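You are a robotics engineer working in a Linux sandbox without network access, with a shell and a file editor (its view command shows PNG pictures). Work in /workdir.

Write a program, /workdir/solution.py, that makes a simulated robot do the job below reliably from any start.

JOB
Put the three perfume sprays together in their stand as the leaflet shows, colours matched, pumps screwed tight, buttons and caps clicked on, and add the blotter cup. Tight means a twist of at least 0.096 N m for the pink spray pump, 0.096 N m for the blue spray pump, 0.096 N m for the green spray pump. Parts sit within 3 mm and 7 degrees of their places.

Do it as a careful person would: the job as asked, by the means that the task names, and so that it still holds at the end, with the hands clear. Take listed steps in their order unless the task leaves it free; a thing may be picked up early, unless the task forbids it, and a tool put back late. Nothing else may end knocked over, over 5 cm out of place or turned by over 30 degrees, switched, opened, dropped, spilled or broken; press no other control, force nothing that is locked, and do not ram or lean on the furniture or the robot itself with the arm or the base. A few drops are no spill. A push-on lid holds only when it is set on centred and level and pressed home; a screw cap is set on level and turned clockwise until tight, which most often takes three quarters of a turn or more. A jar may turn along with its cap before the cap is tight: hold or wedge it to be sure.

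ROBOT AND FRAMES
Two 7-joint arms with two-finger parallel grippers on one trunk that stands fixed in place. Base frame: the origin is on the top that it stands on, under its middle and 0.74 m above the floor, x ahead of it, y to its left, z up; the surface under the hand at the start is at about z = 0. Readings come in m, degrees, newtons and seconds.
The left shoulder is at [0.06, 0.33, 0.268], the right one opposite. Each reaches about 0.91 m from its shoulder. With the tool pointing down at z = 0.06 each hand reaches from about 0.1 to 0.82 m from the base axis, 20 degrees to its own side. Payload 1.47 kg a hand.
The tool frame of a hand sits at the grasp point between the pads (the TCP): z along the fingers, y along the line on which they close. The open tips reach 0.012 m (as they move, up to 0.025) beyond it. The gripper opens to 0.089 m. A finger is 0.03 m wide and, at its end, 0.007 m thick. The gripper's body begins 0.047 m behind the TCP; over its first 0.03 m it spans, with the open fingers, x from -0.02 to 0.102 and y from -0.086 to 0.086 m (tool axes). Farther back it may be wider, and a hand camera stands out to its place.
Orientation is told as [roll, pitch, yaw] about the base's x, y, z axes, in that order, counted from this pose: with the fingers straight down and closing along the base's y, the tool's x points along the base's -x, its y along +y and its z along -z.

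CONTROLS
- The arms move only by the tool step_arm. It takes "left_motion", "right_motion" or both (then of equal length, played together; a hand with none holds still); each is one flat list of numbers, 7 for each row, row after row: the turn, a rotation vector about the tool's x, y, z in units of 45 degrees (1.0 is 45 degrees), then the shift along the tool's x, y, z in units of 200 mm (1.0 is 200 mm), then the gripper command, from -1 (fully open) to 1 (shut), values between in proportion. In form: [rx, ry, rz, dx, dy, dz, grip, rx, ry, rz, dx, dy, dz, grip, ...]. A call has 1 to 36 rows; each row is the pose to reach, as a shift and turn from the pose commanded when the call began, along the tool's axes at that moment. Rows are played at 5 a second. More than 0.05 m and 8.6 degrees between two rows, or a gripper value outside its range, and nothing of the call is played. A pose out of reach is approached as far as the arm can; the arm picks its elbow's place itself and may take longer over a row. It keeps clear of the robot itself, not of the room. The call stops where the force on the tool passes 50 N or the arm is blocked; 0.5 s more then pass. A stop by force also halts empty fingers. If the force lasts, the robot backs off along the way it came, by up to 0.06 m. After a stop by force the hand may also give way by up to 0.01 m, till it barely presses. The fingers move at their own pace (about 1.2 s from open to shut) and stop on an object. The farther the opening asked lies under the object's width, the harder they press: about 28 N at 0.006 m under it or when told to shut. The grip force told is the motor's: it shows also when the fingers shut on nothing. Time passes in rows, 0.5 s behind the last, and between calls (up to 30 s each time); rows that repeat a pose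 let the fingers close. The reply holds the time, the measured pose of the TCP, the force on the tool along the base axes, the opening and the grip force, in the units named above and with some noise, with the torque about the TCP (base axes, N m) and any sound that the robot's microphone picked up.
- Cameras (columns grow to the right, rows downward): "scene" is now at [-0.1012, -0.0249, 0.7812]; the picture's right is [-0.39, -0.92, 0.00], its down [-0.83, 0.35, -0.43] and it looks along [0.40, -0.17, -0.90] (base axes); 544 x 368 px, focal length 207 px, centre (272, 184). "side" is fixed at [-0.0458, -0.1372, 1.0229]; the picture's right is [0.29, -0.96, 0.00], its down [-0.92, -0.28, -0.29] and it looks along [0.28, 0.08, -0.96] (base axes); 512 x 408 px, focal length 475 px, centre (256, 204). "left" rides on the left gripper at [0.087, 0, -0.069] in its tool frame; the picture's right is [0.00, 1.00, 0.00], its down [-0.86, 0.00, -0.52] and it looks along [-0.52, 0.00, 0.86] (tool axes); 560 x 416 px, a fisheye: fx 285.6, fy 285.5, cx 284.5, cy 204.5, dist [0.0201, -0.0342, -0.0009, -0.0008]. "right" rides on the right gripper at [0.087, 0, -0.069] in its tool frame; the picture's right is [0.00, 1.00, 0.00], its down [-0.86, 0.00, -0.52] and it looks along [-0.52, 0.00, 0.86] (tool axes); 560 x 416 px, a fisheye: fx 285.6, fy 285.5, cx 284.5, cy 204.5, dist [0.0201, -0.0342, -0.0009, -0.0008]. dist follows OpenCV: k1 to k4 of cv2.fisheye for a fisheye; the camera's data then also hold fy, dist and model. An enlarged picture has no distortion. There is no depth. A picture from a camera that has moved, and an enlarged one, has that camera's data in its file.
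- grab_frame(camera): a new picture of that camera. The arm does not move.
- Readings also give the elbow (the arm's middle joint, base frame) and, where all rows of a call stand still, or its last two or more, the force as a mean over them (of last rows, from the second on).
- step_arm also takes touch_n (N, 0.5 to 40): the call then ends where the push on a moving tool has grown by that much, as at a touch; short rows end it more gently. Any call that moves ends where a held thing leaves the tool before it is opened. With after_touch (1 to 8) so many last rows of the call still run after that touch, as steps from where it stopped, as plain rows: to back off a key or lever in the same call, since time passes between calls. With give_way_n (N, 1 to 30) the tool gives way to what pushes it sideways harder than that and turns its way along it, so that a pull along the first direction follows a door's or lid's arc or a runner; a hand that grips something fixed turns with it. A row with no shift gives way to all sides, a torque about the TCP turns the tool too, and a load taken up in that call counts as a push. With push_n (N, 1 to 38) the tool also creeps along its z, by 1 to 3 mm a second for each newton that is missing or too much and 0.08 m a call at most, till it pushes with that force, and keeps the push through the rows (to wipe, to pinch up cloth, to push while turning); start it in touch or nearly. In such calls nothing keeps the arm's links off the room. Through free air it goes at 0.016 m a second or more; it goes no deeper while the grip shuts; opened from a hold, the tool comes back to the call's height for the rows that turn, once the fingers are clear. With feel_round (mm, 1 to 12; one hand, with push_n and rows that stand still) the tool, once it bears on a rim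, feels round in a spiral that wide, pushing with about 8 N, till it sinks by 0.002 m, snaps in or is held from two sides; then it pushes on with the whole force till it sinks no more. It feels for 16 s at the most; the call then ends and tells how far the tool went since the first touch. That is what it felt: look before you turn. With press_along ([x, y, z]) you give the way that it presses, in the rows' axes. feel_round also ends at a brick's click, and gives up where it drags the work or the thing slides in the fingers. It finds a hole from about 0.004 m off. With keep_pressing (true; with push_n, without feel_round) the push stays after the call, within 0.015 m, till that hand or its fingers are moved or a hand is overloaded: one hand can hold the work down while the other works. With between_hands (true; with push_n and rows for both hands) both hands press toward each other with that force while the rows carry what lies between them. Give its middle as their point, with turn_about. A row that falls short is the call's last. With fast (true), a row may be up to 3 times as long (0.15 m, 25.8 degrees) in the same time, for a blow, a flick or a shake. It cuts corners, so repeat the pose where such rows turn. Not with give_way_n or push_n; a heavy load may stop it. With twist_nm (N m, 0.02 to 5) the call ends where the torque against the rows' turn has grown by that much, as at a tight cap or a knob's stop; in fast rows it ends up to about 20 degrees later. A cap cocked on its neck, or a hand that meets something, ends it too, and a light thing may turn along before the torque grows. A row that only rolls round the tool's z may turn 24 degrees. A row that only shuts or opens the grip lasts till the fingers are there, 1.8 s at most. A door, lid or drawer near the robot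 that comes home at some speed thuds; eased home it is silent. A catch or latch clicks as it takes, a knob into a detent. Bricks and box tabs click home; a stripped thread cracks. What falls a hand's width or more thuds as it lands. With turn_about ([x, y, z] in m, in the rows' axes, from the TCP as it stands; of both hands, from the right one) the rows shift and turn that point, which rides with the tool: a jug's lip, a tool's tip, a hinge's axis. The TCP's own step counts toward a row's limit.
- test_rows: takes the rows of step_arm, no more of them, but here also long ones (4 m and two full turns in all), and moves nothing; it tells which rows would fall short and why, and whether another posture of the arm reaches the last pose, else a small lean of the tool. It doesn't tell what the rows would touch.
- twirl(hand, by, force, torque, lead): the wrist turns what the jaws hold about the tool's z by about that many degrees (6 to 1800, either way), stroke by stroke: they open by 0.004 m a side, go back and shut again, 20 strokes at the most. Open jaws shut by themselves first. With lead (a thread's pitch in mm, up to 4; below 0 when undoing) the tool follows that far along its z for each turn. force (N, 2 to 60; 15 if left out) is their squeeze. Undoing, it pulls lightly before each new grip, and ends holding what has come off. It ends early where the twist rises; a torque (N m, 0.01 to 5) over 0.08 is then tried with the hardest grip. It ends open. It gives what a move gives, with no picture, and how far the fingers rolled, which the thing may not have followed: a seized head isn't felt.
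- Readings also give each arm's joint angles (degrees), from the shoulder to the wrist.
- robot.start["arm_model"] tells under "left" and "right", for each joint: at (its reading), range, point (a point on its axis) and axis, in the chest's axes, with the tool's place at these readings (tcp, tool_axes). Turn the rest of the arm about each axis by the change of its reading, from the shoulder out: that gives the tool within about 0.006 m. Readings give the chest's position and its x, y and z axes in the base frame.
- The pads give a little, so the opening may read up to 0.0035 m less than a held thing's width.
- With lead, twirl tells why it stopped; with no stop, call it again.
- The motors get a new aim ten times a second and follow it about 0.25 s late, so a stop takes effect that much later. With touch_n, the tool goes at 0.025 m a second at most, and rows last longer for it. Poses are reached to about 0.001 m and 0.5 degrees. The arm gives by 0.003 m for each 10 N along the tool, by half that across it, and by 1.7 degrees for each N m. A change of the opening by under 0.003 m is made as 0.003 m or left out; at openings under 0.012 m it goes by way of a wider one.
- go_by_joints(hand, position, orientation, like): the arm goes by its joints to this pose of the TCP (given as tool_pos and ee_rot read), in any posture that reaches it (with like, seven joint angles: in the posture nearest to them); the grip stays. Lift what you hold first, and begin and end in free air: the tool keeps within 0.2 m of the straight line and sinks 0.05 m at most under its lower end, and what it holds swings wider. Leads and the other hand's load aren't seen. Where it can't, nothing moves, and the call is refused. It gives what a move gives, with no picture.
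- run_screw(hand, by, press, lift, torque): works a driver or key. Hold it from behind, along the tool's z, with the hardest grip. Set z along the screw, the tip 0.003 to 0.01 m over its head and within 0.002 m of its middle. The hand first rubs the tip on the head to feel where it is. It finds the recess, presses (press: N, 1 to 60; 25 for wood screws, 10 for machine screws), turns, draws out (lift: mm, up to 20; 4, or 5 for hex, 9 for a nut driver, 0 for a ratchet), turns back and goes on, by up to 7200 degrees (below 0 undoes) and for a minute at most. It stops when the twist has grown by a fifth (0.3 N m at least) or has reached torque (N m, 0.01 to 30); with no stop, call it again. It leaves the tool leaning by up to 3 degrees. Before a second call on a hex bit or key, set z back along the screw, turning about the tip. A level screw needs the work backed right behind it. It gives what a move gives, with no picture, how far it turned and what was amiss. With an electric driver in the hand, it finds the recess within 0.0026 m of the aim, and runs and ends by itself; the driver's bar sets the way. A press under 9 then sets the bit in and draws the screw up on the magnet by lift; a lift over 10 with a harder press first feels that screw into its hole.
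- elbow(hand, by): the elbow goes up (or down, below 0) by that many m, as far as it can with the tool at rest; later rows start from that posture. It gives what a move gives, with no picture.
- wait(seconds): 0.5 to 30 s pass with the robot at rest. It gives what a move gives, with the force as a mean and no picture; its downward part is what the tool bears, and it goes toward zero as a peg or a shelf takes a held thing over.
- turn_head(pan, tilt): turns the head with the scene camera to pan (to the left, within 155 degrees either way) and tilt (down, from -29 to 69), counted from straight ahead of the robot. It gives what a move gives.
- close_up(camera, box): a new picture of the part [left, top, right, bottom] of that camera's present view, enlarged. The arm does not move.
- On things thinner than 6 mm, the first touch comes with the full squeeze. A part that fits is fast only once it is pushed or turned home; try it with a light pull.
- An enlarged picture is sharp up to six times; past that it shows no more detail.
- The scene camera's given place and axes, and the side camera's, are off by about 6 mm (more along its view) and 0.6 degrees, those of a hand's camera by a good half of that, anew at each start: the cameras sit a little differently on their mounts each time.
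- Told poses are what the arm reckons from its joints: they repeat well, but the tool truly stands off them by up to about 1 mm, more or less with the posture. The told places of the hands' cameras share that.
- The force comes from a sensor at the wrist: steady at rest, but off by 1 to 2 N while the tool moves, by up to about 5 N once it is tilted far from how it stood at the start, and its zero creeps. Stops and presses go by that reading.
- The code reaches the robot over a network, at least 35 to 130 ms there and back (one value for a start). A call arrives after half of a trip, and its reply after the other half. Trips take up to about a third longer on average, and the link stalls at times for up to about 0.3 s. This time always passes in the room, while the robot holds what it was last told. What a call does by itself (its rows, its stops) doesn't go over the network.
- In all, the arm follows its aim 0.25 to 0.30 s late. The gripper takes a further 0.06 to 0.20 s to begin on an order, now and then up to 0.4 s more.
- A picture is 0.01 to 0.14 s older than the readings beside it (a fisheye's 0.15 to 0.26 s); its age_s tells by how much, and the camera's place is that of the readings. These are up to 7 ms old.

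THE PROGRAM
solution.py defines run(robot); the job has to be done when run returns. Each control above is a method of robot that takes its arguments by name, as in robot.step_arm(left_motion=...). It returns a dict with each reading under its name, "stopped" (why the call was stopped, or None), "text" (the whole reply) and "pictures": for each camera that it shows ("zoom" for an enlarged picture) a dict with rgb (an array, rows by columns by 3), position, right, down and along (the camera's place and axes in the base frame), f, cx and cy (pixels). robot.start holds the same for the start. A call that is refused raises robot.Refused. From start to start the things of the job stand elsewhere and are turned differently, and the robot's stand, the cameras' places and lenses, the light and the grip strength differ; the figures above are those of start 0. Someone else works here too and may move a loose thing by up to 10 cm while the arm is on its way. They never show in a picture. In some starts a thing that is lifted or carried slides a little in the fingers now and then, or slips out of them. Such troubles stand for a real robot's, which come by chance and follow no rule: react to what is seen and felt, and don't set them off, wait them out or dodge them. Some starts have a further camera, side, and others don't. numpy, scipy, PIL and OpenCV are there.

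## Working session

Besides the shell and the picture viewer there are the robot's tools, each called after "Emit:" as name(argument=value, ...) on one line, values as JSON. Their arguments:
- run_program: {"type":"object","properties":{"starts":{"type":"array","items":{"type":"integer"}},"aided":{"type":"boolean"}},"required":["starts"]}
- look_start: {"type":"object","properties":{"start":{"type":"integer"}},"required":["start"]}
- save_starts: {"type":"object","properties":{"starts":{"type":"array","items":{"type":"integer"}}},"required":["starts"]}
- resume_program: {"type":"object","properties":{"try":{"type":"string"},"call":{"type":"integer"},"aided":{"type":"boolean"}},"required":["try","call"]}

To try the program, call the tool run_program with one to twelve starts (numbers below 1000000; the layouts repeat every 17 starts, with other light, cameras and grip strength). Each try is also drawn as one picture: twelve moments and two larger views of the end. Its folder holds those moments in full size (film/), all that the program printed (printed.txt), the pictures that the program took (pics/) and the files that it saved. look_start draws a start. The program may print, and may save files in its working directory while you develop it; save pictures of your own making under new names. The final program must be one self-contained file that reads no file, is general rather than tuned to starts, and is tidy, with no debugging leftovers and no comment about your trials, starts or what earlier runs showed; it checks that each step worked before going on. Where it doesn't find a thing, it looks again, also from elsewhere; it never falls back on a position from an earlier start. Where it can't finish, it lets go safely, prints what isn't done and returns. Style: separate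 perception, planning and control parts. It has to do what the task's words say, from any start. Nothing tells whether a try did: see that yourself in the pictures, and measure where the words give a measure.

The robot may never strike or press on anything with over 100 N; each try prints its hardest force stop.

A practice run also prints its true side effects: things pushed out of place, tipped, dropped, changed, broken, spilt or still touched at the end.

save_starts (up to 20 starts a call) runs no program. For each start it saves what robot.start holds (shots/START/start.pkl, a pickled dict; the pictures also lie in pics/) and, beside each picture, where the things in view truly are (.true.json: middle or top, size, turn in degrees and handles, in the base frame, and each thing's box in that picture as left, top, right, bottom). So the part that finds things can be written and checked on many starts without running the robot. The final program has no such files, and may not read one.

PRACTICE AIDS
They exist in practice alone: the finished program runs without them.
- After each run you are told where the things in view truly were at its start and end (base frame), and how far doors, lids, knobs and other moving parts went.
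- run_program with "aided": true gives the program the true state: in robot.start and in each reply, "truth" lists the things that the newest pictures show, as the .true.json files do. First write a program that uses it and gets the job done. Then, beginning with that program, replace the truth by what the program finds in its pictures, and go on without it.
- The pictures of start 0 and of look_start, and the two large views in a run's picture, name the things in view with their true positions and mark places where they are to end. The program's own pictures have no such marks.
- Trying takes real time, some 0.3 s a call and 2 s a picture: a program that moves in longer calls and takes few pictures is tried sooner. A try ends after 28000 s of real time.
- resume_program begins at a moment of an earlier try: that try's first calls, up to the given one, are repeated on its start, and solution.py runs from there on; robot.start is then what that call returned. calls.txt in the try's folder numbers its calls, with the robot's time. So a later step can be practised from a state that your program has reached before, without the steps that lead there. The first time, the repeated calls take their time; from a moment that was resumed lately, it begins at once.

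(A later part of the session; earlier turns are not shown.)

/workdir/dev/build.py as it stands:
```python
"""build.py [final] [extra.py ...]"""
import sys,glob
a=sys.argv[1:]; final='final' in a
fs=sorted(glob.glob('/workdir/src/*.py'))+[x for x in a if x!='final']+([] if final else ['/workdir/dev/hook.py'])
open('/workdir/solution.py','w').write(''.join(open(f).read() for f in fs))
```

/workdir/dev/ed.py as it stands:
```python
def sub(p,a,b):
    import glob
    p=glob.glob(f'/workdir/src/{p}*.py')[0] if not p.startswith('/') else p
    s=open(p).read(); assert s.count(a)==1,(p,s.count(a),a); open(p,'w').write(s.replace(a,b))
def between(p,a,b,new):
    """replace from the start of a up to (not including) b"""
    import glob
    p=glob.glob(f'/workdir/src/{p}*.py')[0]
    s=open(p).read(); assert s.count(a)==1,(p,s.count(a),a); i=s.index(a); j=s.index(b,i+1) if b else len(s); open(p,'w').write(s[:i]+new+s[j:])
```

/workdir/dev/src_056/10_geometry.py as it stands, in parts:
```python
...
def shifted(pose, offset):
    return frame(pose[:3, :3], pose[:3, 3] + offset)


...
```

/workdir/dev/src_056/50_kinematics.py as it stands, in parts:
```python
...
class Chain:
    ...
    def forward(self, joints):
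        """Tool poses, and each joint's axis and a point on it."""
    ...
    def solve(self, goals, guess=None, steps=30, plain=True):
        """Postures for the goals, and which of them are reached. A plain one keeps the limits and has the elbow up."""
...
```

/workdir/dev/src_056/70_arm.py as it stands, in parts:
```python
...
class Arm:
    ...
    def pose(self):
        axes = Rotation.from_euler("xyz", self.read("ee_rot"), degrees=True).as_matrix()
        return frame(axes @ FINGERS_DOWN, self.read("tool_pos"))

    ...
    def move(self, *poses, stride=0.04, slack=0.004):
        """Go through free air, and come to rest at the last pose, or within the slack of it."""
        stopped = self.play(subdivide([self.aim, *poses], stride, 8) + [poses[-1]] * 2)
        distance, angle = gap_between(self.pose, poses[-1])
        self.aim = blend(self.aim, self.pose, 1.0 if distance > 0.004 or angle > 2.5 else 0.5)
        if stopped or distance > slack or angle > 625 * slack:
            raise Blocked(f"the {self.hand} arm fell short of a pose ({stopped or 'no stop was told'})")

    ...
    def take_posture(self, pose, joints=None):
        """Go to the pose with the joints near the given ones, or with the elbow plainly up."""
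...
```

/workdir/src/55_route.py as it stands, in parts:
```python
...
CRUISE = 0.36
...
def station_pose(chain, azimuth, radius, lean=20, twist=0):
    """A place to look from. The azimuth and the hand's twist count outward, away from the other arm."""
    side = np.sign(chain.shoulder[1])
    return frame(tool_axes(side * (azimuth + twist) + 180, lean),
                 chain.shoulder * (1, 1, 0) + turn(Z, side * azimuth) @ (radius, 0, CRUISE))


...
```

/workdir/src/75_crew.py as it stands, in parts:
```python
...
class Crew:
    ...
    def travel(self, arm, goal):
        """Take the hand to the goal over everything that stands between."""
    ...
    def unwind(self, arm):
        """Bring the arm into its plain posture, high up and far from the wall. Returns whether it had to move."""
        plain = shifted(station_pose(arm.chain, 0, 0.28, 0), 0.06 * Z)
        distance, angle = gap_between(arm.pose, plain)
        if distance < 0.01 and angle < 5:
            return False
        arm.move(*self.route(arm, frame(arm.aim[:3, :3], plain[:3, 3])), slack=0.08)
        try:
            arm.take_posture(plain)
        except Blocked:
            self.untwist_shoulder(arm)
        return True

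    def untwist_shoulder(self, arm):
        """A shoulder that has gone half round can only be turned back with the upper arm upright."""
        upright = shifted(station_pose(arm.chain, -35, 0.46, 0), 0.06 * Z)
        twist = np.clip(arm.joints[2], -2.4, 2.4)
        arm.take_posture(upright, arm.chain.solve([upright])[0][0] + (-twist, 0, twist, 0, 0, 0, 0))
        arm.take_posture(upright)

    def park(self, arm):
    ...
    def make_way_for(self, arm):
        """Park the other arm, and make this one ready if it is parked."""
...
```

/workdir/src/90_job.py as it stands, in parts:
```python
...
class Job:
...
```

```bash
cd /workdir && cat src/80_skills.py src/90_job.py
```

```text
# ----------------------------------------------------------------------------
# Control: picking, placing and fastening
# ----------------------------------------------------------------------------

class Mislaid(Trouble):
    """A thing is not where it was thought to be."""

    def __init__(self, thing, message):
        super().__init__(message)
        self.thing = thing


class Shifted(Trouble):
    """A part was seen a little off its place, and is now known to be there."""


class Missing(Trouble):
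    """A thing was not found, wherever the cameras looked."""


class Stuck(Trouble):
    """No way to go on was found."""


class Handler:
    TOUCH = 4.0          # newtons at which a careful move ends
    ARM_ERROR = 0.0045   # how far off its known place an arm may find a thing that has not moved
    HARDEST_PRESS = 42.0
    TIGHT = 0.18         # newton metres, with a margin over what is asked
    # Where to try next when a part meets the rim of its seat: (toward the camera, across), in millimetres.
    NUDGES = ((0, 0), (0.8, 0), (-0.8, 0), (0, 0.7), (0, -0.7), (1.5, 0), (-1.5, 0),
              (0.8, 0.7), (-0.8, -0.7), (0.8, -0.7), (-0.8, 0.7))

    def __init__(self, crew):
        self.crew, self.world = crew, crew.world
        self.trail = []          # poses by which the hand can get out of where it is, the last one first
        self.heading_for = None  # the hold that the hand is on its way to
        self.grip_width = 0.0    # what the fingers shut to on the part that they hold

    def watch(self, arm, point, radius):
        view = arm.look(point, radius)
        if arm.hand in self.crew.held:
            held = self.crew.held[arm.hand]
            view.blockers.append(held.at(view.tool @ held.pose))
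        return view

    def measure(self, arm, thing, views, least=0.4):
        """Add a view of the thing to the views. Returns the thing as they all show it, if that is near its known place."""
        others, known = self.world.others(thing.name), self.world[thing.name]
        view = self.watch(arm, thing.centre, thing.radius + 0.015)
        # The stand's search is kept short, lest it take the foot of a brightly lit side for the top's edge.
        fit, reach = (fit_slab, 0.002) if thing.kind == "stand" else (functools.partial(fit_part, spin=6), 0.005)
        latest = fit(thing, [view], others, reach)
        if views and gap_between(latest.pose, thing.pose)[0] > 0.002:
            unmoved = fit(thing, [view], others, 0.001)
            latest = unmoved if unmoved.agreement > latest.agreement - 0.2 else latest
        if latest.samples > (60 if thing.kind == "stand" else 15) and latest.agreement < least:
            raise Mislaid(thing, f"the {thing.name} is not seen where it was")
        views.append(view)
        seen = thing.at(fit(thing.at(latest.pose), views, others, 0.002).pose)
        distance, angle = gap_between(seen.pose, known.pose)
        if distance < self.ARM_ERROR and angle < 8:
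            return seen
        message = f"the {thing.name} is {distance * 1000:.0f} mm and {angle:.0f} degrees off where it was"
        if thing.kind == "stand" or is_on_seat(self.world, known):
            raise Mislaid(thing, message)
        self.world.put(seen)
        raise Shifted(message)

    def creep(self, arm, pose):
        """Go on into a tight place, where nothing should be touched."""
        self.trail.append(arm.aim)
        if arm.feel(pose, self.TOUCH):
            raise Blocked(f"the {arm.hand} hand touched something on its way in")
        if gap_between(arm.pose, pose)[0] > 0.003:
            raise Blocked(f"the {arm.hand} arm fell short of a pose")

    def back_out(self, arm, way):
        start = arm.aim
        self.trail = [shifted(start, way[-1])]
        arm.move(*[shifted(start, offset) for offset in way], stride=0.012, slack=0.02)
        self.trail = []

    def retreat(self, arm):
        """After trouble: back the way the hand came, and a little higher."""
        trail, self.trail = self.trail[::-1] or [arm.aim], []
        arm.move(*trail, shifted(trail[-1], np.clip(CRUISE - trail[-1][2, 3], 0, 0.04) * Z), stride=0.012, slack=0.08)

    def approach(self, arm, landmark, hold, short_by=0.0):
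        """Bring the fingers to the hold, following the landmark as it is seen on the way.

        Returns the landmark as last seen, and the views of it.
        """
        self.crew.make_way_for(arm)
        self.heading_for, arm.asked_opening = hold, hold.opening
        self.crew.travel(arm, shifted(hold.tool, hold.empty[-1]))
        seen, views, outward = landmark, [], unit(hold.empty[0])
        for offset in [*hold.empty[-2::-1], 0.02 * outward, short_by * outward]:
            seen = self.measure(arm, seen, views)
            self.creep(arm, shifted(seen.pose @ inverse(landmark.pose) @ hold.tool, offset))
        return self.measure(arm, seen, views, least=0.2), views

    def pick(self, arm, part, transfer):
        hold, width = transfer.pick, transfer.grip.width
        seen, views = self.approach(arm, part, hold)
        turned = true_attitude(seen, views, self.world.others(part.name))
        if angle_between(turned.axis, seen.axis) > 20:
            self.world.put(turned)
            raise Trouble(f"the {part.name} lies another way round than it seemed to")
        found = arm.grip(0.0)
        if not width - 0.004 < found < width + 0.002:
            arm.grip(hold.opening)
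            raise Mislaid(part, f"the fingers shut to {found * 1000:.1f} mm on the {part.name}")
        seen = seen.at(fit_part(seen, views, self.world.others(), 0.002, 6, rise=0.0002).pose)
        self.crew.held[arm.hand] = clamped(seen, arm.pose, inverse(hold.tool) @ part.pose)
        self.grip_width = found
        self.world.forget(part.name)
        self.check_hold(arm, np.cross(arm.pose[:3, 1], Z))
        self.back_out(arm, hold.loaded)
        self.check_hold(arm)

    def check_hold(self, arm, way=-Z, knocked=False):
        """See that the part is still in the fingers, and how it lies there now. It is likeliest to slide that way."""
        held = self.crew.held[arm.hand]
        if arm.opening < 0.001:
            raise Dropped(f"the {held.name} is no longer between the fingers")
        regripped = self.regripped(arm)
        view = arm.look(transform(arm.pose, held.centre), held.radius + 0.015)
        farthest = held.radius if regripped else 0.01
        pose = fit_in_hand(held.at(view.tool @ held.pose), view, self.world.others(), way, farthest, knocked or regripped)
        self.crew.held[arm.hand] = held.at(inverse(view.tool) @ pose)
        if regripped:
            self.grip_width = arm.opening
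            raise Trouble(f"the fingers have lost their grip on the {held.name} and caught it elsewhere")

    def regripped(self, arm):
        return arm.opening < 0.001 or abs(arm.opening - self.grip_width) > 0.002

    def locate(self, arm, support, hover):
        """Look at the support while going down to hover. Returns the small move by which this arm finds it off."""
        views = []
        seen = self.measure(arm, support.as_seated(), views)
        arm.move(hover)
        return self.measure(arm, seen, views).pose @ inverse(support.pose)

    def spun_to_suit(self, arm, goal, hold):
        """The goal's pose, spun about its axis as the hold has it."""
        spins = SPINS[::12] if goal.kind == "bottle" else SPINS
        return min(goal.pose @ spins, key=lambda pose: gap_between(pose, hold.tool @ self.crew.held[arm.hand].pose)[1])

    def descend(self, arm, goal, hold, nudge=(0, 0)):
        """Take the held part down to the goal, or till it touches. Returns the tool's pose for the goal."""
        self.check_hold(arm, knocked=any(nudge))
        tool = self.spun_to_suit(arm, goal, hold) @ inverse(self.crew.held[arm.hand].pose)
        tool = shifted(tool, (nudge[0] * unit(np.cross(tool[:3, 1], -Z)) + nudge[1] * tool[:3, 1]) / 1000)
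        self.trail = [shifted(tool, hold.loaded[-1] + 0.015 * Z)]
        arm.settle(shifted(tool, hold.loaded[-1] - 0.005 * Z))
        arm.feel(shifted(tool, -0.001 * Z), 3.0, 0.003)
        if self.regripped(arm):
            self.check_hold(arm)
        return tool

    def let_go(self, arm, goal, hold):
        arm.grip(hold.opening)
        del self.crew.held[arm.hand]
        self.world.put(goal)
        self.back_out(arm, hold.empty)

    def set_down(self, arm, goal, hold):
        """Put the held part on the table."""
        self.heading_for = hold
        self.crew.travel(arm, shifted(hold.tool, hold.loaded[-1] + 0.02 * Z))
        tool = self.descend(arm, goal, hold)
        if arm.pose[2, 3] > tool[2, 3] + 0.02:
            raise Blocked(f"the {goal.name} meets something above the table")
        self.let_go(arm, goal, hold)
        if goal.kind == "button":
            self.world.forget(goal.name)

    def insert(self, arm, goal, hold):
        """Put the held part on its seat, and press it on if it is a button or cap. Returns whether it clicked."""
        self.heading_for, link = hold, self.crew.link
        hover = shifted(hold.tool, hold.loaded[-1])
        self.crew.travel(arm, shifted(hover, 0.04 * Z))
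        stroke = SEATS[goal.kind].loose - seat_offset(self.world, goal)[2] if goal.kind in PUSH_ON else 0.0
        goal = goal.at(self.locate(arm, self.world[support_of(goal)], hover) @ goal.pose)
        link.sounds.clear()
        tool = self.find_seat(arm, goal, hold, stroke)
        if goal.kind in PUSH_ON and not link.clicked():
            arm.push(self.HARDEST_PRESS, tool[2, 3], link.clicked)
        self.let_go(arm, goal, hold)
        return goal.kind in PUSH_ON and link.clicked()

    def find_seat(self, arm, goal, hold, stroke):
        """Lower the part till it bears on its seat, stroke over the goal. Where it meets a rim, try close by."""
        leeway = SEATS[goal.kind].leeway
        for nudge in self.NUDGES:
            tool = self.descend(arm, goal, hold, nudge)
            met, bearing = arm.pose[2, 3], tool[2, 3] + stroke
            if met > bearing + min(leeway, 0.003):
                arm.push(10.0, bearing)
            yielded = met - arm.pose[2, 3] > 0.0008
            if arm.pose[2, 3] < bearing + leeway + 0.003 * yielded or self.crew.link.clicked():
                return tool
            arm.move(shifted(arm.aim, (tool[2, 3] + hold.loaded[-1][2] - 0.005 - arm.aim[2, 3]) * Z), stride=0.006)
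        raise Blocked(f"the {goal.name} does not go down into its place")

    def inspect(self, arm, part):
        """Look whether the part sits on its seat, and how high. Returns it as seen."""
        seen = sight_on_seat(self.world, part, self.watch(arm, part.centre, part.radius + 0.02))
        if not seen:
            raise Mislaid(part, f"the {part.name} is not seen on its seat")
        return self.world.put(seen)

    def hover_over(self, arm, part, hold):
        """Inspect the part from the start of the way in. Returns it as seen, and the hold that suits its height."""
        self.heading_for, arm.asked_opening = hold, hold.opening
        self.crew.travel(arm, shifted(hold.tool, hold.empty[-1]))
        seen = self.inspect(arm, part)
        return seen, hold._replace(tool=shifted(hold.tool, seen.pose[:3, 3] - part.pose[:3, 3]))

    def screw(self, arm, part, hold):
        """Screw the pump on. Returns whether the twist rose to tight."""
        self.approach(arm, self.world["stand"], hold)
        tight = any(arm.twirl(1500, self.TIGHT) for _ in range(3))
        arm.grip(hold.opening)
        self.back_out(arm, hold.empty)
        return tight

    def press(self, arm, part, hold):
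        """Press the part on with shut fingertips. Returns whether it clicked, or bore the full force when home."""
        home = hold.tool[2, 3] + SEATS[part.kind].home - seat_offset(self.world, part)[2]
        self.approach(arm, self.world["stand"], hold, 0.005)
        self.crew.link.sounds.clear()
        arm.feel(shifted(arm.aim, (home - 0.002 - arm.aim[2, 3]) * Z), self.TOUCH, 0.002)
        force = arm.push(self.HARDEST_PRESS, home - 0.003, self.crew.link.clicked)
        fast = (self.crew.link.clicked() or force >= self.HARDEST_PRESS) and arm.pose[2, 3] < home + 0.003
        self.back_out(arm, hold.empty)
        return fast


# ----------------------------------------------------------------------------
# The job
# ----------------------------------------------------------------------------

class Job:
    TRIES = 30     # steps with one part before it is given up
    PLANS = 30     # plans for one step that the robot may turn down

    def __init__(self, robot):
        self.crew = Crew(robot)
        self.world = self.crew.world
        self.planner = Planner(self.world, {hand: arm.chain for hand, arm in self.crew.arms.items()})
        self.handler = Handler(self.crew)
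        self.grip = None         # on the part that was picked last
        self.done = set()

    @property
    def arm(self):
        return self.crew.arms[self.planner.busy_hand]

    def missing(self):
        return [part for part in kit_parts() if part.name not in self.world]

    def take_stock(self):
        self.crew.prepare()
        views = []
        for turned in (0, -12, 12):
            if self.missing() or not self.world.pockets:
                with contextlib.suppress(Blocked):
                    views += self.crew.survey(self.missing(), self.crew.stations(turned), WORK_AREA)
        if not self.world.pockets:
            raise Missing("the stand with its coloured strips is nowhere to be seen")
        self.crew.map_table(views)

    def vetted(self, make_plan, holds_of):
        """The best plan that the robot says it can follow."""
        for _ in range(self.PLANS):
            plan = make_plan()
            if not plan:
                break
            self.planner.busy_hand = plan.hand
            self.crew.make_way_for(self.arm)
            doubtful = self.crew.first_out_of_reach(self.arm, holds_of(plan))
            if doubtful and self.crew.unwind(self.arm):
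                self.arm.grip(0.0)
                doubtful = self.crew.first_out_of_reach(self.arm, holds_of(plan))
            if not doubtful:
                return plan
            self.planner.vetoes[plan.hand].append(doubtful.tool)
        raise Stuck("no safe way to do the next step was found")

    def hover_over(self, part):
        """Go to a part that should sit on its seat. Returns it as seen, and the hold for working on it."""
        hold = self.vetted(lambda: self.planner.visit(part), lambda visit: [visit.hold]).hold
        return self.handler.hover_over(self.arm, part, hold)

    def carry(self, part):
        """Take the part to its seat, or make a move toward that. Returns whether it clicked on."""
        transfer = self.vetted(lambda: self.planner.transfer(part), lambda plan: [plan.pick, plan.place])
        part, self.grip = self.world[transfer.goal.name], transfer.grip
        self.handler.pick(self.arm, part, transfer)
        if not is_on_seat(self.world, transfer.goal):
            self.planner.set_downs[part.name] += 1
            self.handler.set_down(self.arm, transfer.goal, transfer.place)
            return False
        clicked = self.handler.insert(self.arm, transfer.goal, transfer.place)
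        self.handler.inspect(self.arm, self.world[part.name])
        return clicked

    def fasten(self, part):
        """Screw or press on a part that sits on its seat."""
        part, hold = self.hover_over(part)
        felt = (self.handler.screw if part.kind == "pump" else self.handler.press)(self.arm, part, hold)
        self.handler.inspect(self.arm, part)
        if not felt:
            raise Trouble(f"the {part.name} was not felt to go home")

    def look_on_seat(self, model):
        """Look for a part on its seat, from two sides if need be."""
        for _ in range(2):
            with contextlib.suppress(Mislaid):
                return self.hover_over(model.at(seat_pose(self.world, model, SEATS[model.kind].loose)))
            self.give_up_hold()

    def look_on_table(self, model, stops, area):
        views = self.crew.survey(self.missing(), stops, area, propped=True)
        if model.name in self.world:
            self.world.clutter = self.world.clutter.cleared_round(self.world[model.name], views, self.world.others())

    def find_again(self, model):
        """Look for a part round where it was last, then everywhere. Its seat comes first if it was last above that."""
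        last = self.world.last_seen.get(model.name)
        areas = [(self.crew.stations(near=last.centre), (last.centre - 0.2, last.centre + 0.2))] if last else []
        areas += [(self.crew.stations(turned), WORK_AREA) for turned in (12, -12, 0)]
        searches = [functools.partial(self.look_on_table, model, *area) for area in areas]
        above_seat = last and np.hypot(*seat_offset(self.world, last)[:2]) < 0.03
        searches.insert(0 if above_seat else 2, functools.partial(self.look_on_seat, model))
        for search in searches:
            search()
            if model.name in self.world:
                return self.world[model.name]
        raise Missing(f"the {model.name} is nowhere to be seen")

    def find_stand_again(self):
        """Measure the stand afresh, and move along what sits in it."""
        world = self.world
        old, pockets = world["stand"], world.pockets
        seated = [thing for thing in world.others() if thing.kind in SEATS and is_on_seat(world, thing)]
        for thing in seated + [old]:
            world.forget(thing.name)
        world.pockets = {}
        for stops in (self.crew.stations(near=old.centre), self.crew.stations(12)):
            if not world.pockets:
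                self.crew.survey([], stops, WORK_AREA)
        if not world.pockets:
            world.pockets = pockets
            world.put(old)
        for part in seated:
            world.put(part.at(world["stand"].pose @ inverse(old.pose) @ part.pose))

    def give_up_hold(self):
        if self.handler.heading_for:
            self.planner.vetoes[self.arm.hand].append(self.handler.heading_for.tool)

    def free_hand(self):
        """Back out, and set what is still in the fingers down in an open place."""
        arm, held = self.arm, self.crew.held
        if held and arm.grip(0.0) < 0.001:
            lost = held.pop(arm.hand)
            self.world.last_seen[lost.name] = lost.at(arm.pose @ lost.pose)
        if held and self.handler.regripped(arm):
            self.handler.check_hold(arm)
        self.handler.retreat(arm)
        if held:
            part = held[arm.hand].at(arm.pose @ held[arm.hand].pose)
            plan = self.planner.put_down(arm.hand, part, self.grip)
            if not plan:
                self.planner.forgive()
                raise Trouble(f"no place to set the {part.name} down was found")
            self.handler.set_down(arm, *plan)

    def start_afresh(self, model):
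        """Forget what the arms could not reach and where the part and its neighbours were, and straighten the arm."""
        self.planner.forgive()
        for part in [model] + (loose_near(self.world, self.world[model.name], 0.08) if model.name in self.world else []):
            self.world.forget(part.name)
        self.crew.unwind(self.arm)

    def recover(self, trouble, model):
        print(f"Trouble: {trouble}.")
        if isinstance(trouble, (Blocked, Mislaid, Shifted)):
            self.give_up_hold()
        self.handler.heading_for = None
        self.free_hand()
        if isinstance(trouble, Mislaid):
            if trouble.thing.kind == "stand" or trouble.thing.name in self.done:
                self.find_stand_again()
            else:
                self.world.forget(trouble.thing.name)
        if isinstance(trouble, Stuck):
            self.start_afresh(model)

    def advance(self, model):
        """Take the next step with one part. Returns whether the part is fitted."""
        part = self.world[model.name] if model.name in self.world else self.find_again(model)
        if not is_on_seat(self.world, part):
            if not self.carry(part):
                return False
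        elif SEATS[part.kind].loose:
            self.fasten(part)
        if seat_offset(self.world, self.world[part.name])[2] > SEATS[part.kind].home + 0.0032:
            raise Mislaid(self.world["stand"], f"the {part.name} is seen to stand too high")
        self.world.put(part.at(seat_pose(self.world, part, SEATS[part.kind].home)))
        return True

    def fit(self, model):
        """Take step after step with one part, and set right what goes wrong."""
        trouble, dead_ends = None, 0
        for _ in range(self.TRIES):
            try:
                if trouble:
                    self.recover(trouble, model)
                trouble = None
                if self.advance(model):
                    self.done.add(model.name)
                    return
            except Trouble as latest:
                trouble, dead_ends = latest, dead_ends + isinstance(latest, Stuck)
                if isinstance(trouble, Missing) or dead_ends > 2:
                    raise
        raise Stuck(f"the {model.name} could not be fitted in {self.TRIES} steps")

    def do(self):
        self.take_stock()
        for model in kit_parts():
            if model.name not in self.done:
                self.planner.forgive()
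                self.fit(model)

    def leave(self):
        """Set down what is still held, and take both hands clear."""
        for _ in range(self.TRIES):
            with contextlib.suppress(Trouble):
                self.free_hand()
                break
            self.give_up_hold()
        for arm in self.crew.arms.values():
            with contextlib.suppress(Trouble):
                self.crew.park(arm)


def run(robot):
    job = Job(robot)
    try:
        job.do()
    except Trouble as trouble:
        print(f"Stopped: {trouble}.")
    finally:
        job.leave()
        undone = [part.name for part in kit_parts() if part.name not in job.done]
        print("Not done: " + ", ".join(undone) if undone else "All parts are fitted.")
```

```bash
cd /workdir && export PYTHONPATH=dev:$PYTHONPATH OMP_NUM_THREADS=1 && python3 - <<'E'
from ed import *
sub('75','''            self.untwist_shoulder(arm)
        return True
''','''            self.raise_upper_arm(arm)
            arm.take_posture(plain)
        return True
''')
sub('75','''    def untwist_shoulder(self, arm):
        """A shoulder that has gone half round can only be turned back with the upper arm upright."""''','''    def raise_upper_arm(self, arm):
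        """A shoulder that has gone half round turns back most easily with the upper arm upright."""''')
sub('75','''(-twist, 0, twist, 0, 0, 0, 0))
        arm.take_posture(upright)
''','''(-twist, 0, twist, 0, 0, 0, 0))
''')
E
cat > dev/exp_twist.py <<'E'

def _do(job):
    c=job.crew
    for arm in c.arms.values(): arm.move(shifted(arm.pose,(CRUISE-arm.pose[2,3])*Z))
    for arm in c.arms.values():
        c.make_way_for(arm)
        for s in (1,-1):
          try:
            up=shifted(station_pose(arm.chain,-35*s if s>0 else 20,0.46,0),0.06*Z); c.travel(arm,up)
            j=arm.chain.solve([up])[0][0]; arm.take_posture(up,j+(-2.8*s,0,2.8*s,0,0,0,0))
            j=np.radians([-143*s,67,157*s,137,-17*s,77,-9*s]); arm.take_posture(arm.chain.forward(j[None])[0][0],j)
            print(arm.hand,np.degrees(arm.joints).round()); c.raise_upper_arm(arm); print(' ->',np.degrees(arm.joints).round())
            arm.take_posture(shifted(station_pose(arm.chain, 0, 0.28, 0), 0.06 * Z)); print(' ->',np.degrees(arm.joints).round())
          except Trouble as t: print('T',t)
Job.do=_do
E
python3 dev/build.py dev/exp_twist.py
```

```text
(no output)
```

Emit:
run_program(starts=[314], aided=true)

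```text
start 314: the program ran to its end; ended at 112 s after 44 calls; force stops 0; side effects: none; picture: runs/059_start314/film.png
truly, at the start (base frame, m): marble perfume stand middle [0.325, 0.405, 0.014], turned -90.0 degrees; pink perfume bottle middle [0.269, 0.572, 0.031], turned -6.0 degrees; blue perfume bottle middle [0.343, 0.688, 0.031], turned 177.0 degrees; green perfume bottle middle [0.464, 0.629, 0.031], turned -102.0 degrees; blotter cup middle [0.442, 0.293, 0.042], turned 68.0 degrees; pink spray pump middle [0.392, 0.456, 0.012], turned 36.0 degrees; pink spray button middle [0.089, 0.544, 0.007], turned 114.0 degrees; pink spray cap middle [0.446, 0.37, 0.014], turned -128.0 degrees; blue spray pump middle [0.128, 0.058, 0.012], turned 132.0 degrees; blue spray button middle [0.132, 0.22, 0.007], turned 139.0 degrees; blue spray cap middle [0.185, 0.495, 0.014], turned -119.0 degrees; green spray pump middle [0.248, 0.296, 0.012], turned -34.0 degrees; green spray button middle [0.179, 0.597, 0.007], turned 122.0 degrees; green spray cap middle [0.244, 0.429, 0.014], turned -131.0 degrees; powder brush middle [0.445, -0.017, 0.034], turned -90.0 degrees; orange eyeshadow pan middle [0.372, 0.016, 0.008], turned -90.0 degrees
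truly, at the end (base frame, m): marble perfume stand middle [0.325, 0.405, 0.014], turned -90.0 degrees; pink perfume bottle middle [0.269, 0.572, 0.031], turned -6.0 degrees; blue perfume bottle middle [0.343, 0.688, 0.031], turned 177.0 degrees; green perfume bottle middle [0.464, 0.629, 0.031], turned -102.0 degrees; blotter cup middle [0.442, 0.293, 0.042], turned 68.0 degrees; pink spray pump middle [0.392, 0.456, 0.012], turned 36.0 degrees; pink spray button middle [0.089, 0.544, 0.007], turned 114.0 degrees; pink spray cap middle [0.446, 0.37, 0.014], turned -128.0 degrees; blue spray pump middle [0.128, 0.058, 0.012], turned 132.0 degrees; blue spray cap middle [0.185, 0.495, 0.014], turned -119.0 degrees; green spray pump middle [0.248, 0.296, 0.012], turned -34.0 degrees; green spray button middle [0.179, 0.597, 0.007], turned 122.0 degrees; green spray cap middle [0.244, 0.429, 0.014], turned -131.0 degrees; palette mirror middle [0.393, -0.47, 0.049], turned -90.0 degrees; eyeshadow brush middle [0.336, -0.47, 0.026], turned -90.0 degrees; brush holder middle [0.365, -0.47, 0.015], turned -90.0 degrees
```

```bash
cd /workdir && cat runs/059_start314/printed.txt
```

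```text
(no output)
```

```bash
cd /workdir && ls runs/059_start314; cat runs/059_start314/dev.txt | tail -30
```

```text
calls.pkl
calls.txt
dev.txt
film
film.png
pics
printed.txt
solution.py
[13] left [-139.   68.  156.  137.  -20.   78.   -6.]
[14]  -> [-98.   1. 134.  86.  -1.  94.   1.]
[15]  -> [  0. -34.   0. 116.   0.  99.   0.]
[19] left [ 140.   69. -156.  137.   20.   78.    6.]
[20]  -> [ 165.    1. -130.   86.    1.   95.   -1.]
[21]  -> [ -0. -34.   0. 116.   0.  99.  -0.]
[31] right [-139.   68.  156.  137.  -20.   78.   -6.]
[32]  -> [-96.   1. 132.  86.  -1.  95.   1.]
[33]  -> [  0. -35.   0. 116.   0.  98.   0.]
[37] right [ 139.   68. -156.  136.   20.   78.    6.]
[38]  -> [ 162.    1. -128.   86.    1.   95.   -0.]
[39]  -> [ -0. -35.   0. 116.   0.  99.  -0.]
[44] Not done: pink bottle, blue bottle, green bottle, pink pump, blue pump, green pump, pink button, blue button, green button, pink cap, blue cap, green cap, cup
[44] real s 84 cpu 2 MB 115 {'step_arm': 37, 'test_rows': 1, 'go_by_joints': 45}
```

```bash
cd /workdir && export PYTHONPATH=dev:$PYTHONPATH OMP_NUM_THREADS=1 && python3 dev/build.py dev/spy.py && df -h . | tail -1 && free -m
```

```text
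/dev/vda        252G  8.0G   74G  10% /
               total        used        free      shared  buff/cache   available
Mem:            3984         385        3559          13         289        3598
Swap:              0           0           0
```

Emit:
run_program(starts=[315,316,317,318,319,320,321,322,310], aided=true)

```text
start 315: the program ran to its end; ended at 1605 s after 937 calls; force stops 0; side effects: none; picture: runs/060_start315/film.png
truly, at the start (base frame, m): marble perfume stand middle [0.306, -0.109, 0.014], turned -84.0 degrees; pink perfume bottle middle [0.426, -0.096, 0.031], turned 60.0 degrees; blue perfume bottle middle [0.324, 0.08, 0.031], turned 57.0 degrees; green perfume bottle middle [0.22, -0.106, 0.031], turned -89.0 degrees; blotter cup middle [0.186, -0.343, 0.042], turned -33.0 degrees; pink spray pump middle [0.31, -0.467, 0.012], turned 127.0 degrees; pink spray button middle [0.396, 0.031, 0.007], turned 137.0 degrees; pink spray cap middle [0.223, 0.06, 0.014], turned -52.0 degrees; blue spray pump middle [0.243, -0.171, 0.012], turned -32.0 degrees; blue spray button middle [0.258, 0.165, 0.007], turned -103.0 degrees; blue spray cap middle [0.373, 0.211, 0.014], turned -148.0 degrees; green spray pump middle [0.41, -0.261, 0.012], turned 107.0 degrees; green spray button middle [0.424, -0.185, 0.007], turned 7.0 degrees; green spray cap middle [0.311, 0.187, 0.014], turned -63.0 degrees; pump holder middle [0.32, -0.29, 0.025], turned -90.0 degrees; perfume spray leaflet middle [0.597, -0.153, 0.133], turned -91.0 degrees
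truly, at the end (base frame, m): marble perfume stand middle [0.306, -0.109, 0.014], turned -84.0 degrees; pink perfume bottle middle [0.297, -0.016, 0.043], turned 96.0 degrees; blue perfume bottle middle [0.303, -0.077, 0.043], turned 96.0 degrees; green perfume bottle middle [0.309, -0.139, 0.043], turned -84.0 degrees; blotter cup middle [0.316, -0.202, 0.054], turned -117.0 degrees; pink spray pump middle [0.297, -0.016, 0.062], turned 96.0 degrees; pink spray button middle [0.297, -0.016, 0.092], turned 128.0 degrees; pink spray cap middle [0.297, -0.016, 0.091], turned -61.0 degrees; blue spray pump middle [0.303, -0.077, 0.062], turned 9.0 degrees; blue spray button middle [0.303, -0.077, 0.092], turned -128.0 degrees; blue spray cap middle [0.303, -0.077, 0.091], turned 168.0 degrees; green spray pump middle [0.309, -0.139, 0.062], turned -9.0 degrees; green spray button middle [0.309, -0.139, 0.092], turned 5.0 degrees; green spray cap middle [0.309, -0.139, 0.091], turned -87.0 degrees; stepped side middle [0.215, 0.67, 0.083], turned -90.0 degrees; stepped side middle [0.215, 0.625, 0.083], turned -90.0 degrees

start 316: the program ran to its end; ended at 1889 s after 1167 calls; force stops 0; side effects: none; picture: runs/060_start316/film.png
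truly, at the start (base frame, m): marble perfume stand middle [0.314, -0.054, 0.014], turned 11.0 degrees; pink perfume bottle middle [0.182, 0.234, 0.031], turned 88.0 degrees; blue perfume bottle middle [0.372, 0.114, 0.031], turned -65.0 degrees; green perfume bottle middle [0.384, 0.191, 0.031], turned 91.0 degrees; blotter cup middle [0.145, -0.194, 0.042], turned 73.0 degrees; pink spray pump middle [0.211, -0.449, 0.012], turned -41.0 degrees; pink spray button middle [0.118, -0.066, 0.007], turned -55.0 degrees; pink spray cap middle [0.409, 0.044, 0.014], turned -124.0 degrees; blue spray pump middle [0.41, -0.181, 0.012], turned -51.0 degrees; blue spray button middle [0.148, 0.121, 0.007], turned -100.0 degrees; blue spray cap middle [0.212, -0.225, 0.014], turned 16.0 degrees; green spray pump middle [0.345, -0.267, 0.012], turned -11.0 degrees; green spray button middle [0.256, -0.223, 0.007], turned -84.0 degrees; green spray cap middle [0.141, -0.025, 0.014], turned -50.0 degrees; perfume spray leaflet middle [0.59, -0.078, 0.133], turned -91.0 degrees; pump holder middle [0.244, -0.333, 0.025], turned -80.0 degrees
truly, at the end (base frame, m): marble perfume stand middle [0.314, -0.054, 0.014], turned 11.0 degrees; pink perfume bottle middle [0.223, -0.072, 0.043], turned -169.0 degrees; blue perfume bottle middle [0.284, -0.06, 0.043], turned -169.0 degrees; green perfume bottle middle [0.344, -0.048, 0.043], turned 11.0 degrees; blotter cup middle [0.406, -0.036, 0.054], turned 139.0 degrees; pink spray pump middle [0.223, -0.072, 0.062], turned -44.0 degrees; pink spray button middle [0.223, -0.072, 0.092], turned 46.0 degrees; pink spray cap middle [0.223, -0.072, 0.091], turned -91.0 degrees; blue spray pump middle [0.284, -0.06, 0.062], turned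 117.0 degrees; blue spray button middle [0.284, -0.06, 0.093], turned -120.0 degrees; blue spray cap middle [0.284, -0.06, 0.091], turned 11.0 degrees; green spray pump middle [0.344, -0.048, 0.062], turned 103.0 degrees; green spray button middle [0.344, -0.048, 0.092], turned -103.0 degrees; green spray cap middle [0.344, -0.048, 0.091], turned 2.0 degrees; stepped side middle [0.215, 0.62, 0.083], turned -90.0 degrees; stepped side middle [0.215, 0.575, 0.083], turned -90.0 degrees

start 317: the program ran to its end; ended at 1315 s after 807 calls; force stops 0; side effects: none; picture: runs/060_start317/film.png
truly, at the start (base frame, m): marble perfume stand middle [0.329, -0.069, 0.014], turned -92.0 degrees; pink perfume bottle middle [0.18, -0.107, 0.031], turned -69.0 degrees; blue perfume bottle middle [0.319, 0.113, 0.031], turned -82.0 degrees; green perfume bottle middle [0.276, 0.237, 0.031], turned -86.0 degrees; blotter cup middle [0.457, -0.207, 0.042], turned -18.0 degrees; pink spray pump middle [0.417, -0.135, 0.012], turned 60.0 degrees; pink spray button middle [0.261, -0.005, 0.007], turned 149.0 degrees; pink spray cap middle [0.164, 0.04, 0.014], turned -47.0 degrees; blue spray pump middle [0.195, -0.362, 0.012], turned -70.0 degrees; blue spray button middle [0.125, -0.229, 0.007], turned 144.0 degrees; blue spray cap middle [0.139, 0.096, 0.014], turned -164.0 degrees; green spray pump middle [0.252, -0.127, 0.012], turned 172.0 degrees; green spray button middle [0.102, -0.12, 0.007], turned 10.0 degrees; green spray cap middle [0.481, 0.145, 0.014], turned 92.0 degrees; pump holder middle [0.32, -0.29, 0.025], turned -90.0 degrees; perfume spray leaflet middle [0.614, -0.13, 0.133], turned -92.0 degrees
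truly, at the end (base frame, m): marble perfume stand middle [0.329, -0.069, 0.014], turned -92.0 degrees; pink perfume bottle middle [0.332, 0.024, 0.043], turned -91.0 degrees; blue perfume bottle middle [0.33, -0.038, 0.043], turned -92.0 degrees; green perfume bottle middle [0.329, -0.101, 0.043], turned -92.0 degrees; blotter cup middle [0.327, -0.163, 0.054], turned 70.0 degrees; pink spray pump middle [0.332, 0.024, 0.062], turned -120.0 degrees; pink spray button middle [0.332, 0.024, 0.092], turned -83.0 degrees; pink spray cap middle [0.332, 0.024, 0.091], turned -63.0 degrees; blue spray pump middle [0.33, -0.038, 0.062], turned -98.0 degrees; blue spray button middle [0.33, -0.038, 0.092], turned 59.0 degrees; blue spray cap middle [0.33, -0.038, 0.091], turned 165.0 degrees; green spray pump middle [0.329, -0.101, 0.062], turned 98.0 degrees; green spray button middle [0.329, -0.101, 0.092], turned 114.0 degrees; green spray cap middle [0.329, -0.101, 0.091], turned 90.0 degrees; stepped side middle [0.215, 0.67, 0.083], turned -90.0 degrees; stepped side middle [0.215, 0.625, 0.083], turned -90.0 degrees

start 318: the program ran to its end; ended at 1542 s after 931 calls; force stops 0; side effects: none; picture: runs/060_start318/film.png
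truly, at the start (base frame, m): marble perfume stand middle [0.36, -0.027, 0.014], turned -85.0 degrees; pink perfume bottle middle [0.359, 0.285, 0.031], turned -65.0 degrees; blue perfume bottle middle [0.222, 0.085, 0.031], turned -77.0 degrees; green perfume bottle middle [0.171, 0.264, 0.031], turned 129.0 degrees; blotter cup middle [0.127, -0.062, 0.042], turned 53.0 degrees; pink spray pump middle [0.28, -0.254, 0.02], turned 107.0 degrees; pink spray button middle [0.181, -0.299, 0.007], turned 167.0 degrees; pink spray cap middle [0.133, 0.129, 0.014], turned 42.0 degrees; blue spray pump middle [0.473, -0.198, 0.012], turned -169.0 degrees; blue spray button middle [0.236, -0.09, 0.007], turned -131.0 degrees; blue spray cap middle [0.342, 0.165, 0.014], turned -138.0 degrees; green spray pump middle [0.234, -0.192, 0.02], turned 4.0 degrees; green spray button middle [0.28, -0.089, 0.007], turned -42.0 degrees; green spray cap middle [0.111, 0.032, 0.014], turned 118.0 degrees; pump holder middle [0.309, -0.214, 0.025], turned -87.0 degrees; perfume spray leaflet middle [0.586, 0.027, 0.133], turned -85.0 degrees
truly, at the end (base frame, m): marble perfume stand middle [0.359, -0.027, 0.014], turned -85.0 degrees; pink perfume bottle middle [0.352, 0.066, 0.043], turned -85.0 degrees; blue perfume bottle middle [0.357, 0.004, 0.043], turned -86.0 degrees; green perfume bottle middle [0.362, -0.058, 0.043], turned 95.0 degrees; blotter cup middle [0.367, -0.119, 0.054], turned -32.0 degrees; pink spray pump middle [0.352, 0.066, 0.062], turned -74.0 degrees; pink spray button middle [0.352, 0.066, 0.092], turned 127.0 degrees; pink spray cap middle [0.352, 0.066, 0.091], turned 17.0 degrees; blue spray pump middle [0.357, 0.004, 0.062], turned 67.0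 degrees; blue spray button middle [0.357, 0.004, 0.092], turned -113.0 degrees; blue spray cap middle [0.357, 0.004, 0.091], turned -148.0 degrees; green spray pump middle [0.362, -0.058, 0.062], turned -133.0 degrees; green spray button middle [0.362, -0.058, 0.092], turned -37.0 degrees; green spray cap middle [0.362, -0.058, 0.091], turned 108.0 degrees; stepped side middle [0.215, 0.675, 0.083], turned -90.0 degrees; stepped side middle [0.215, 0.72, 0.083], turned -90.0 degrees

start 319: the program ran to its end; ended at 1460 s after 895 calls; force stops 0; side effects: none; picture: runs/060_start319/film.png
truly, at the start (base frame, m): marble perfume stand middle [0.325, -0.095, 0.014], turned -90.0 degrees; pink perfume bottle middle [0.32, 0.073, 0.031], turned 83.0 degrees; blue perfume bottle middle [0.216, -0.112, 0.031], turned -25.0 degrees; green perfume bottle middle [0.147, -0.141, 0.031], turned -165.0 degrees; blotter cup middle [0.201, -0.183, 0.042], turned 90.0 degrees; pink spray pump middle [0.182, -0.272, 0.012], turned -70.0 degrees; pink spray button middle [0.191, 0.149, 0.007], turned -7.0 degrees; pink spray cap middle [0.403, 0.174, 0.014], turned 61.0 degrees; blue spray pump middle [0.408, -0.034, 0.012], turned 39.0 degrees; blue spray button middle [0.088, 0.034, 0.007], turned 34.0 degrees; blue spray cap middle [0.559, 0.132, 0.014], turned 53.0 degrees; green spray pump middle [0.147, -0.046, 0.012], turned -89.0 degrees; green spray button middle [0.204, 0.003, 0.007], turned -174.0 degrees; green spray cap middle [0.082, 0.12, 0.014], turned -148.0 degrees; perfume spray leaflet middle [0.578, -0.16, 0.133], turned -97.0 degrees; pump holder middle [0.32, -0.29, 0.025], turned -90.0 degrees
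truly, at the end (base frame, m): marble perfume stand middle [0.325, -0.095, 0.014], turned -90.0 degrees; pink perfume bottle middle [0.325, -0.001, 0.043], turned 90.0 degrees; blue perfume bottle middle [0.325, -0.064, 0.043], turned -90.0 degrees; green perfume bottle middle [0.325, -0.125, 0.043], turned -90.0 degrees; blotter cup middle [0.325, -0.188, 0.054], turned 105.0 degrees; pink spray pump middle [0.325, -0.001, 0.062], turned 46.0 degrees; pink spray button middle [0.325, -0.001, 0.092], turned -30.0 degrees; pink spray cap middle [0.325, -0.001, 0.091], turned 46.0 degrees; blue spray pump middle [0.325, -0.064, 0.062], turned 10.0 degrees; blue spray button middle [0.325, -0.064, 0.092], turned 63.0 degrees; blue spray cap middle [0.325, -0.064, 0.091], turned 52.0 degrees; green spray pump middle [0.325, -0.125, 0.062], turned 10.0 degrees; green spray button middle [0.325, -0.125, 0.092], turned 160.0 degrees; green spray cap middle [0.325, -0.125, 0.091], turned -118.0 degrees; stepped side middle [0.215, 0.67, 0.083], turned -90.0 degrees; stepped side middle [0.215, 0.625, 0.083], turned -90.0 degrees

start 320: the program ran to its end; ended at 1266 s after 805 calls; force stops 0; side effects: none; picture: runs/060_start320/film.png
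truly, at the start (base frame, m): marble perfume stand middle [0.325, 0.005, 0.014], turned -90.0 degrees; pink perfume bottle middle [0.298, 0.21, 0.031], turned -48.0 degrees; blue perfume bottle middle [0.317, 0.296, 0.031], turned 152.0 degrees; green perfume bottle middle [0.167, 0.12, 0.031], turned -138.0 degrees; blotter cup middle [0.437, -0.065, 0.042], turned 88.0 degrees; pink spray pump middle [0.224, -0.056, 0.012], turned 85.0 degrees; pink spray button middle [0.261, -0.003, 0.007], turned -175.0 degrees; pink spray cap middle [0.182, 0.221, 0.014], turned -40.0 degrees; blue spray pump middle [0.428, 0.07, 0.012], turned -108.0 degrees; blue spray button middle [0.401, 0.143, 0.007], turned 86.0 degrees; blue spray cap middle [0.44, 0.169, 0.014], turned 18.0 degrees; green spray pump middle [0.433, -0.273, 0.012], turned -174.0 degrees; green spray button middle [0.209, -0.138, 0.007], turned 25.0 degrees; green spray cap middle [0.239, 0.039, 0.014], turned 179.0 degrees; pump holder middle [0.32, -0.19, 0.025], turned -90.0 degrees; perfume spray leaflet middle [0.588, 0.06, 0.133], turned -88.0 degrees
truly, at the end (base frame, m): marble perfume stand middle [0.325, 0.005, 0.014], turned -90.0 degrees; pink perfume bottle middle [0.325, 0.098, 0.043], turned -90.0 degrees; blue perfume bottle middle [0.325, 0.037, 0.043], turned 90.0 degrees; green perfume bottle middle [0.326, -0.026, 0.043], turned -90.0 degrees; blotter cup middle [0.325, -0.089, 0.054], turned 13.0 degrees; pink spray pump middle [0.325, 0.098, 0.062], turned -103.0 degrees; pink spray button middle [0.325, 0.098, 0.092], turned -52.0 degrees; pink spray cap middle [0.325, 0.098, 0.091], turned -69.0 degrees; blue spray pump middle [0.325, 0.037, 0.062], turned 86.0 degrees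; blue spray button middle [0.325, 0.037, 0.092], turned 101.0 degrees; blue spray cap middle [0.325, 0.037, 0.091], turned -73.0 degrees; green spray pump middle [0.326, -0.026, 0.062], turned -103.0 degrees; green spray button middle [0.325, -0.026, 0.093], turned 40.0 degrees; green spray cap middle [0.326, -0.026, 0.091], turned 149.0 degrees; stepped side middle [0.215, 0.725, 0.083], turned -90.0 degrees; stepped side middle [0.215, 0.77, 0.083], turned -90.0 degrees

start 321: the program ran to its end; ended at 1288 s after 778 calls; force stops 0; side effects: none; picture: runs/060_start321/film.png
truly, at the start (base frame, m): marble perfume stand middle [0.31, -0.01, 0.014], turned 1.0 degrees; pink perfume bottle middle [0.122, 0.193, 0.031], turned 39.0 degrees; blue perfume bottle middle [0.389, 0.279, 0.031], turned -98.0 degrees; green perfume bottle middle [0.423, 0.086, 0.031], turned 71.0 degrees; blotter cup middle [0.343, -0.279, 0.042], turned -107.0 degrees; pink spray pump middle [0.342, -0.16, 0.012], turned 114.0 degrees; pink spray button middle [0.395, -0.1, 0.007], turned 50.0 degrees; pink spray cap middle [0.321, 0.16, 0.014], turned 36.0 degrees; blue spray pump middle [0.27, -0.119, 0.012], turned 113.0 degrees; blue spray button middle [0.167, 0.196, 0.007], turned -172.0 degrees; blue spray cap middle [0.409, 0.165, 0.014], turned -128.0 degrees; green spray pump middle [0.406, -0.12, 0.012], turned -98.0 degrees; green spray button middle [0.243, 0.195, 0.007], turned 153.0 degrees; green spray cap middle [0.255, 0.099, 0.014], turned -167.0 degrees; perfume spray leaflet middle [0.59, 0.076, 0.133], turned -83.0 degrees; pump holder middle [0.338, -0.204, 0.025], turned -88.0 degrees
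truly, at the end (base frame, m): marble perfume stand middle [0.31, -0.01, 0.014], turned 1.0 degrees; pink perfume bottle middle [0.217, -0.01, 0.043], turned -179.0 degrees; blue perfume bottle middle [0.279, -0.01, 0.043], turned -179.0 degrees; green perfume bottle middle [0.341, -0.009, 0.043], turned 1.0 degrees; blotter cup middle [0.403, -0.009, 0.054], turned 163.0 degrees; pink spray pump middle [0.217, -0.01, 0.062], turned -61.0 degrees; pink spray button middle [0.217, -0.01, 0.092], turned 61.0 degrees; pink spray cap middle [0.217, -0.01, 0.091], turned 36.0 degrees; blue spray pump middle [0.279, -0.01, 0.062], turned 44.0 degrees; blue spray button middle [0.279, -0.01, 0.092], turned 173.0 degrees; blue spray cap middle [0.279, -0.01, 0.091], turned -143.0 degrees; green spray pump middle [0.341, -0.009, 0.062], turned 106.0 degrees; green spray button middle [0.341, -0.009, 0.092], turned 121.0 degrees; green spray cap middle [0.341, -0.009, 0.091], turned 179.0 degrees; stepped side middle [0.215, 0.725, 0.083], turned -90.0 degrees; stepped side middle [0.215, 0.77, 0.083], turned -90.0 degrees

start 322: the program ran to its end; ended at 2136 s after 1208 calls; force stops 0; side effects: none; picture: runs/060_start322/film.png
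truly, at the start (base frame, m): marble perfume stand middle [0.318, 0.002, 0.014], turned -88.0 degrees; pink perfume bottle middle [0.172, 0.192, 0.031], turned -6.0 degrees; blue perfume bottle middle [0.44, 0.153, 0.031], turned -173.0 degrees; green perfume bottle middle [0.426, 0.101, 0.031], turned -42.0 degrees; blotter cup middle [0.303, -0.292, 0.042], turned 160.0 degrees; pink spray pump middle [0.325, -0.36, 0.012], turned 73.0 degrees; pink spray button middle [0.09, -0.168, 0.007], turned -151.0 degrees; pink spray cap middle [0.123, 0.021, 0.014], turned -142.0 degrees; blue spray pump middle [0.219, -0.08, 0.012], turned -6.0 degrees; blue spray button middle [0.191, 0.115, 0.007], turned -136.0 degrees; blue spray cap middle [0.205, 0.374, 0.014], turned 172.0 degrees; green spray pump middle [0.155, -0.157, 0.012], turned -80.0 degrees; green spray button middle [0.25, -0.282, 0.007], turned 109.0 degrees; green spray cap middle [0.394, 0.244, 0.014], turned -73.0 degrees; perfume spray leaflet middle [0.595, 0.018, 0.133], turned -94.0 degrees; pump holder middle [0.32, -0.19, 0.025], turned -90.0 degrees
truly, at the end (base frame, m): marble perfume stand middle [0.318, 0.002, 0.014], turned -88.0 degrees; pink perfume bottle middle [0.315, 0.094, 0.043], turned 92.0 degrees; blue perfume bottle middle [0.317, 0.032, 0.043], turned 92.0 degrees; green perfume bottle middle [0.319, -0.03, 0.043], turned -88.0 degrees; blotter cup middle [0.321, -0.091, 0.054], turned 26.0 degrees; pink spray pump middle [0.315, 0.094, 0.062], turned 23.0 degrees; pink spray button middle [0.315, 0.094, 0.092], turned 150.0 degrees; pink spray cap middle [0.315, 0.094, 0.091], turned -169.0 degrees; blue spray pump middle [0.317, 0.032, 0.062], turned 34.0 degrees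; blue spray button middle [0.317, 0.032, 0.092], turned -152.0 degrees; blue spray cap middle [0.317, 0.032, 0.091], turned 99.0 degrees; green spray pump middle [0.319, -0.03, 0.062], turned -72.0 degrees; green spray button middle [0.319, -0.03, 0.092], turned -130.0 degrees; green spray cap middle [0.319, -0.03, 0.091], turned -88.0 degrees; stepped side middle [0.215, 0.725, 0.083], turned -90.0 degrees; stepped side middle [0.215, 0.77, 0.083], turned -90.0 degrees

start 310: the program ran to its end; ended at 1456 s after 847 calls; force stops 0; side effects: none; picture: runs/060_start310/film.png
truly, at the start (base frame, m): marble perfume stand middle [0.281, -0.002, 0.014], turned 105.0 degrees; pink perfume bottle middle [0.246, 0.167, 0.031], turned 106.0 degrees; blue perfume bottle middle [0.151, 0.15, 0.031], turned -41.0 degrees; green perfume bottle middle [0.304, 0.2, 0.031], turned -38.0 degrees; blotter cup middle [0.12, -0.13, 0.042], turned 5.0 degrees; pink spray pump middle [0.378, -0.18, 0.012], turned 92.0 degrees; pink spray button middle [0.372, 0.094, 0.007], turned 9.0 degrees; pink spray cap middle [0.28, 0.355, 0.014], turned -171.0 degrees; blue spray pump middle [0.357, -0.31, 0.012], turned 127.0 degrees; blue spray button middle [0.037, -0.169, 0.007], turned -126.0 degrees; blue spray cap middle [0.317, 0.265, 0.014], turned 178.0 degrees; green spray pump middle [0.177, -0.283, 0.012], turned 94.0 degrees; green spray button middle [0.374, -0.03, 0.007], turned -17.0 degrees; green spray cap middle [0.183, -0.015, 0.014], turned 2.0 degrees; perfume spray leaflet middle [0.548, -0.109, 0.133], turned -97.0 degrees; pump holder middle [0.263, -0.234, 0.025], turned -98.0 degrees
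truly, at the end (base frame, m): marble perfume stand middle [0.281, -0.002, 0.014], turned 105.0 degrees; pink perfume bottle middle [0.306, -0.092, 0.043], turned 105.0 degrees; blue perfume bottle middle [0.29, -0.031, 0.043], turned 105.0 degrees; green perfume bottle middle [0.273, 0.028, 0.043], turned -75.0 degrees; blotter cup middle [0.257, 0.088, 0.054], turned 51.0 degrees; pink spray pump middle [0.306, -0.092, 0.062], turned 64.0 degrees; pink spray button middle [0.306, -0.092, 0.092], turned 1.0 degrees; pink spray cap middle [0.306, -0.092, 0.091], turned -97.0 degrees; blue spray pump middle [0.29, -0.031, 0.062], turned 27.0 degrees; blue spray button middle [0.29, -0.031, 0.093], turned 125.0 degrees; blue spray cap middle [0.29, -0.031, 0.091], turned 164.0 degrees; green spray pump middle [0.273, 0.028, 0.062], turned 20.0 degrees; green spray button middle [0.273, 0.028, 0.093], turned -8.0 degrees; green spray cap middle [0.273, 0.028, 0.091], turned -13.0 degrees; stepped side middle [0.165, 0.675, 0.083], turned -90.0 degrees; stepped side middle [0.165, 0.72, 0.083], turned -90.0 degrees
```

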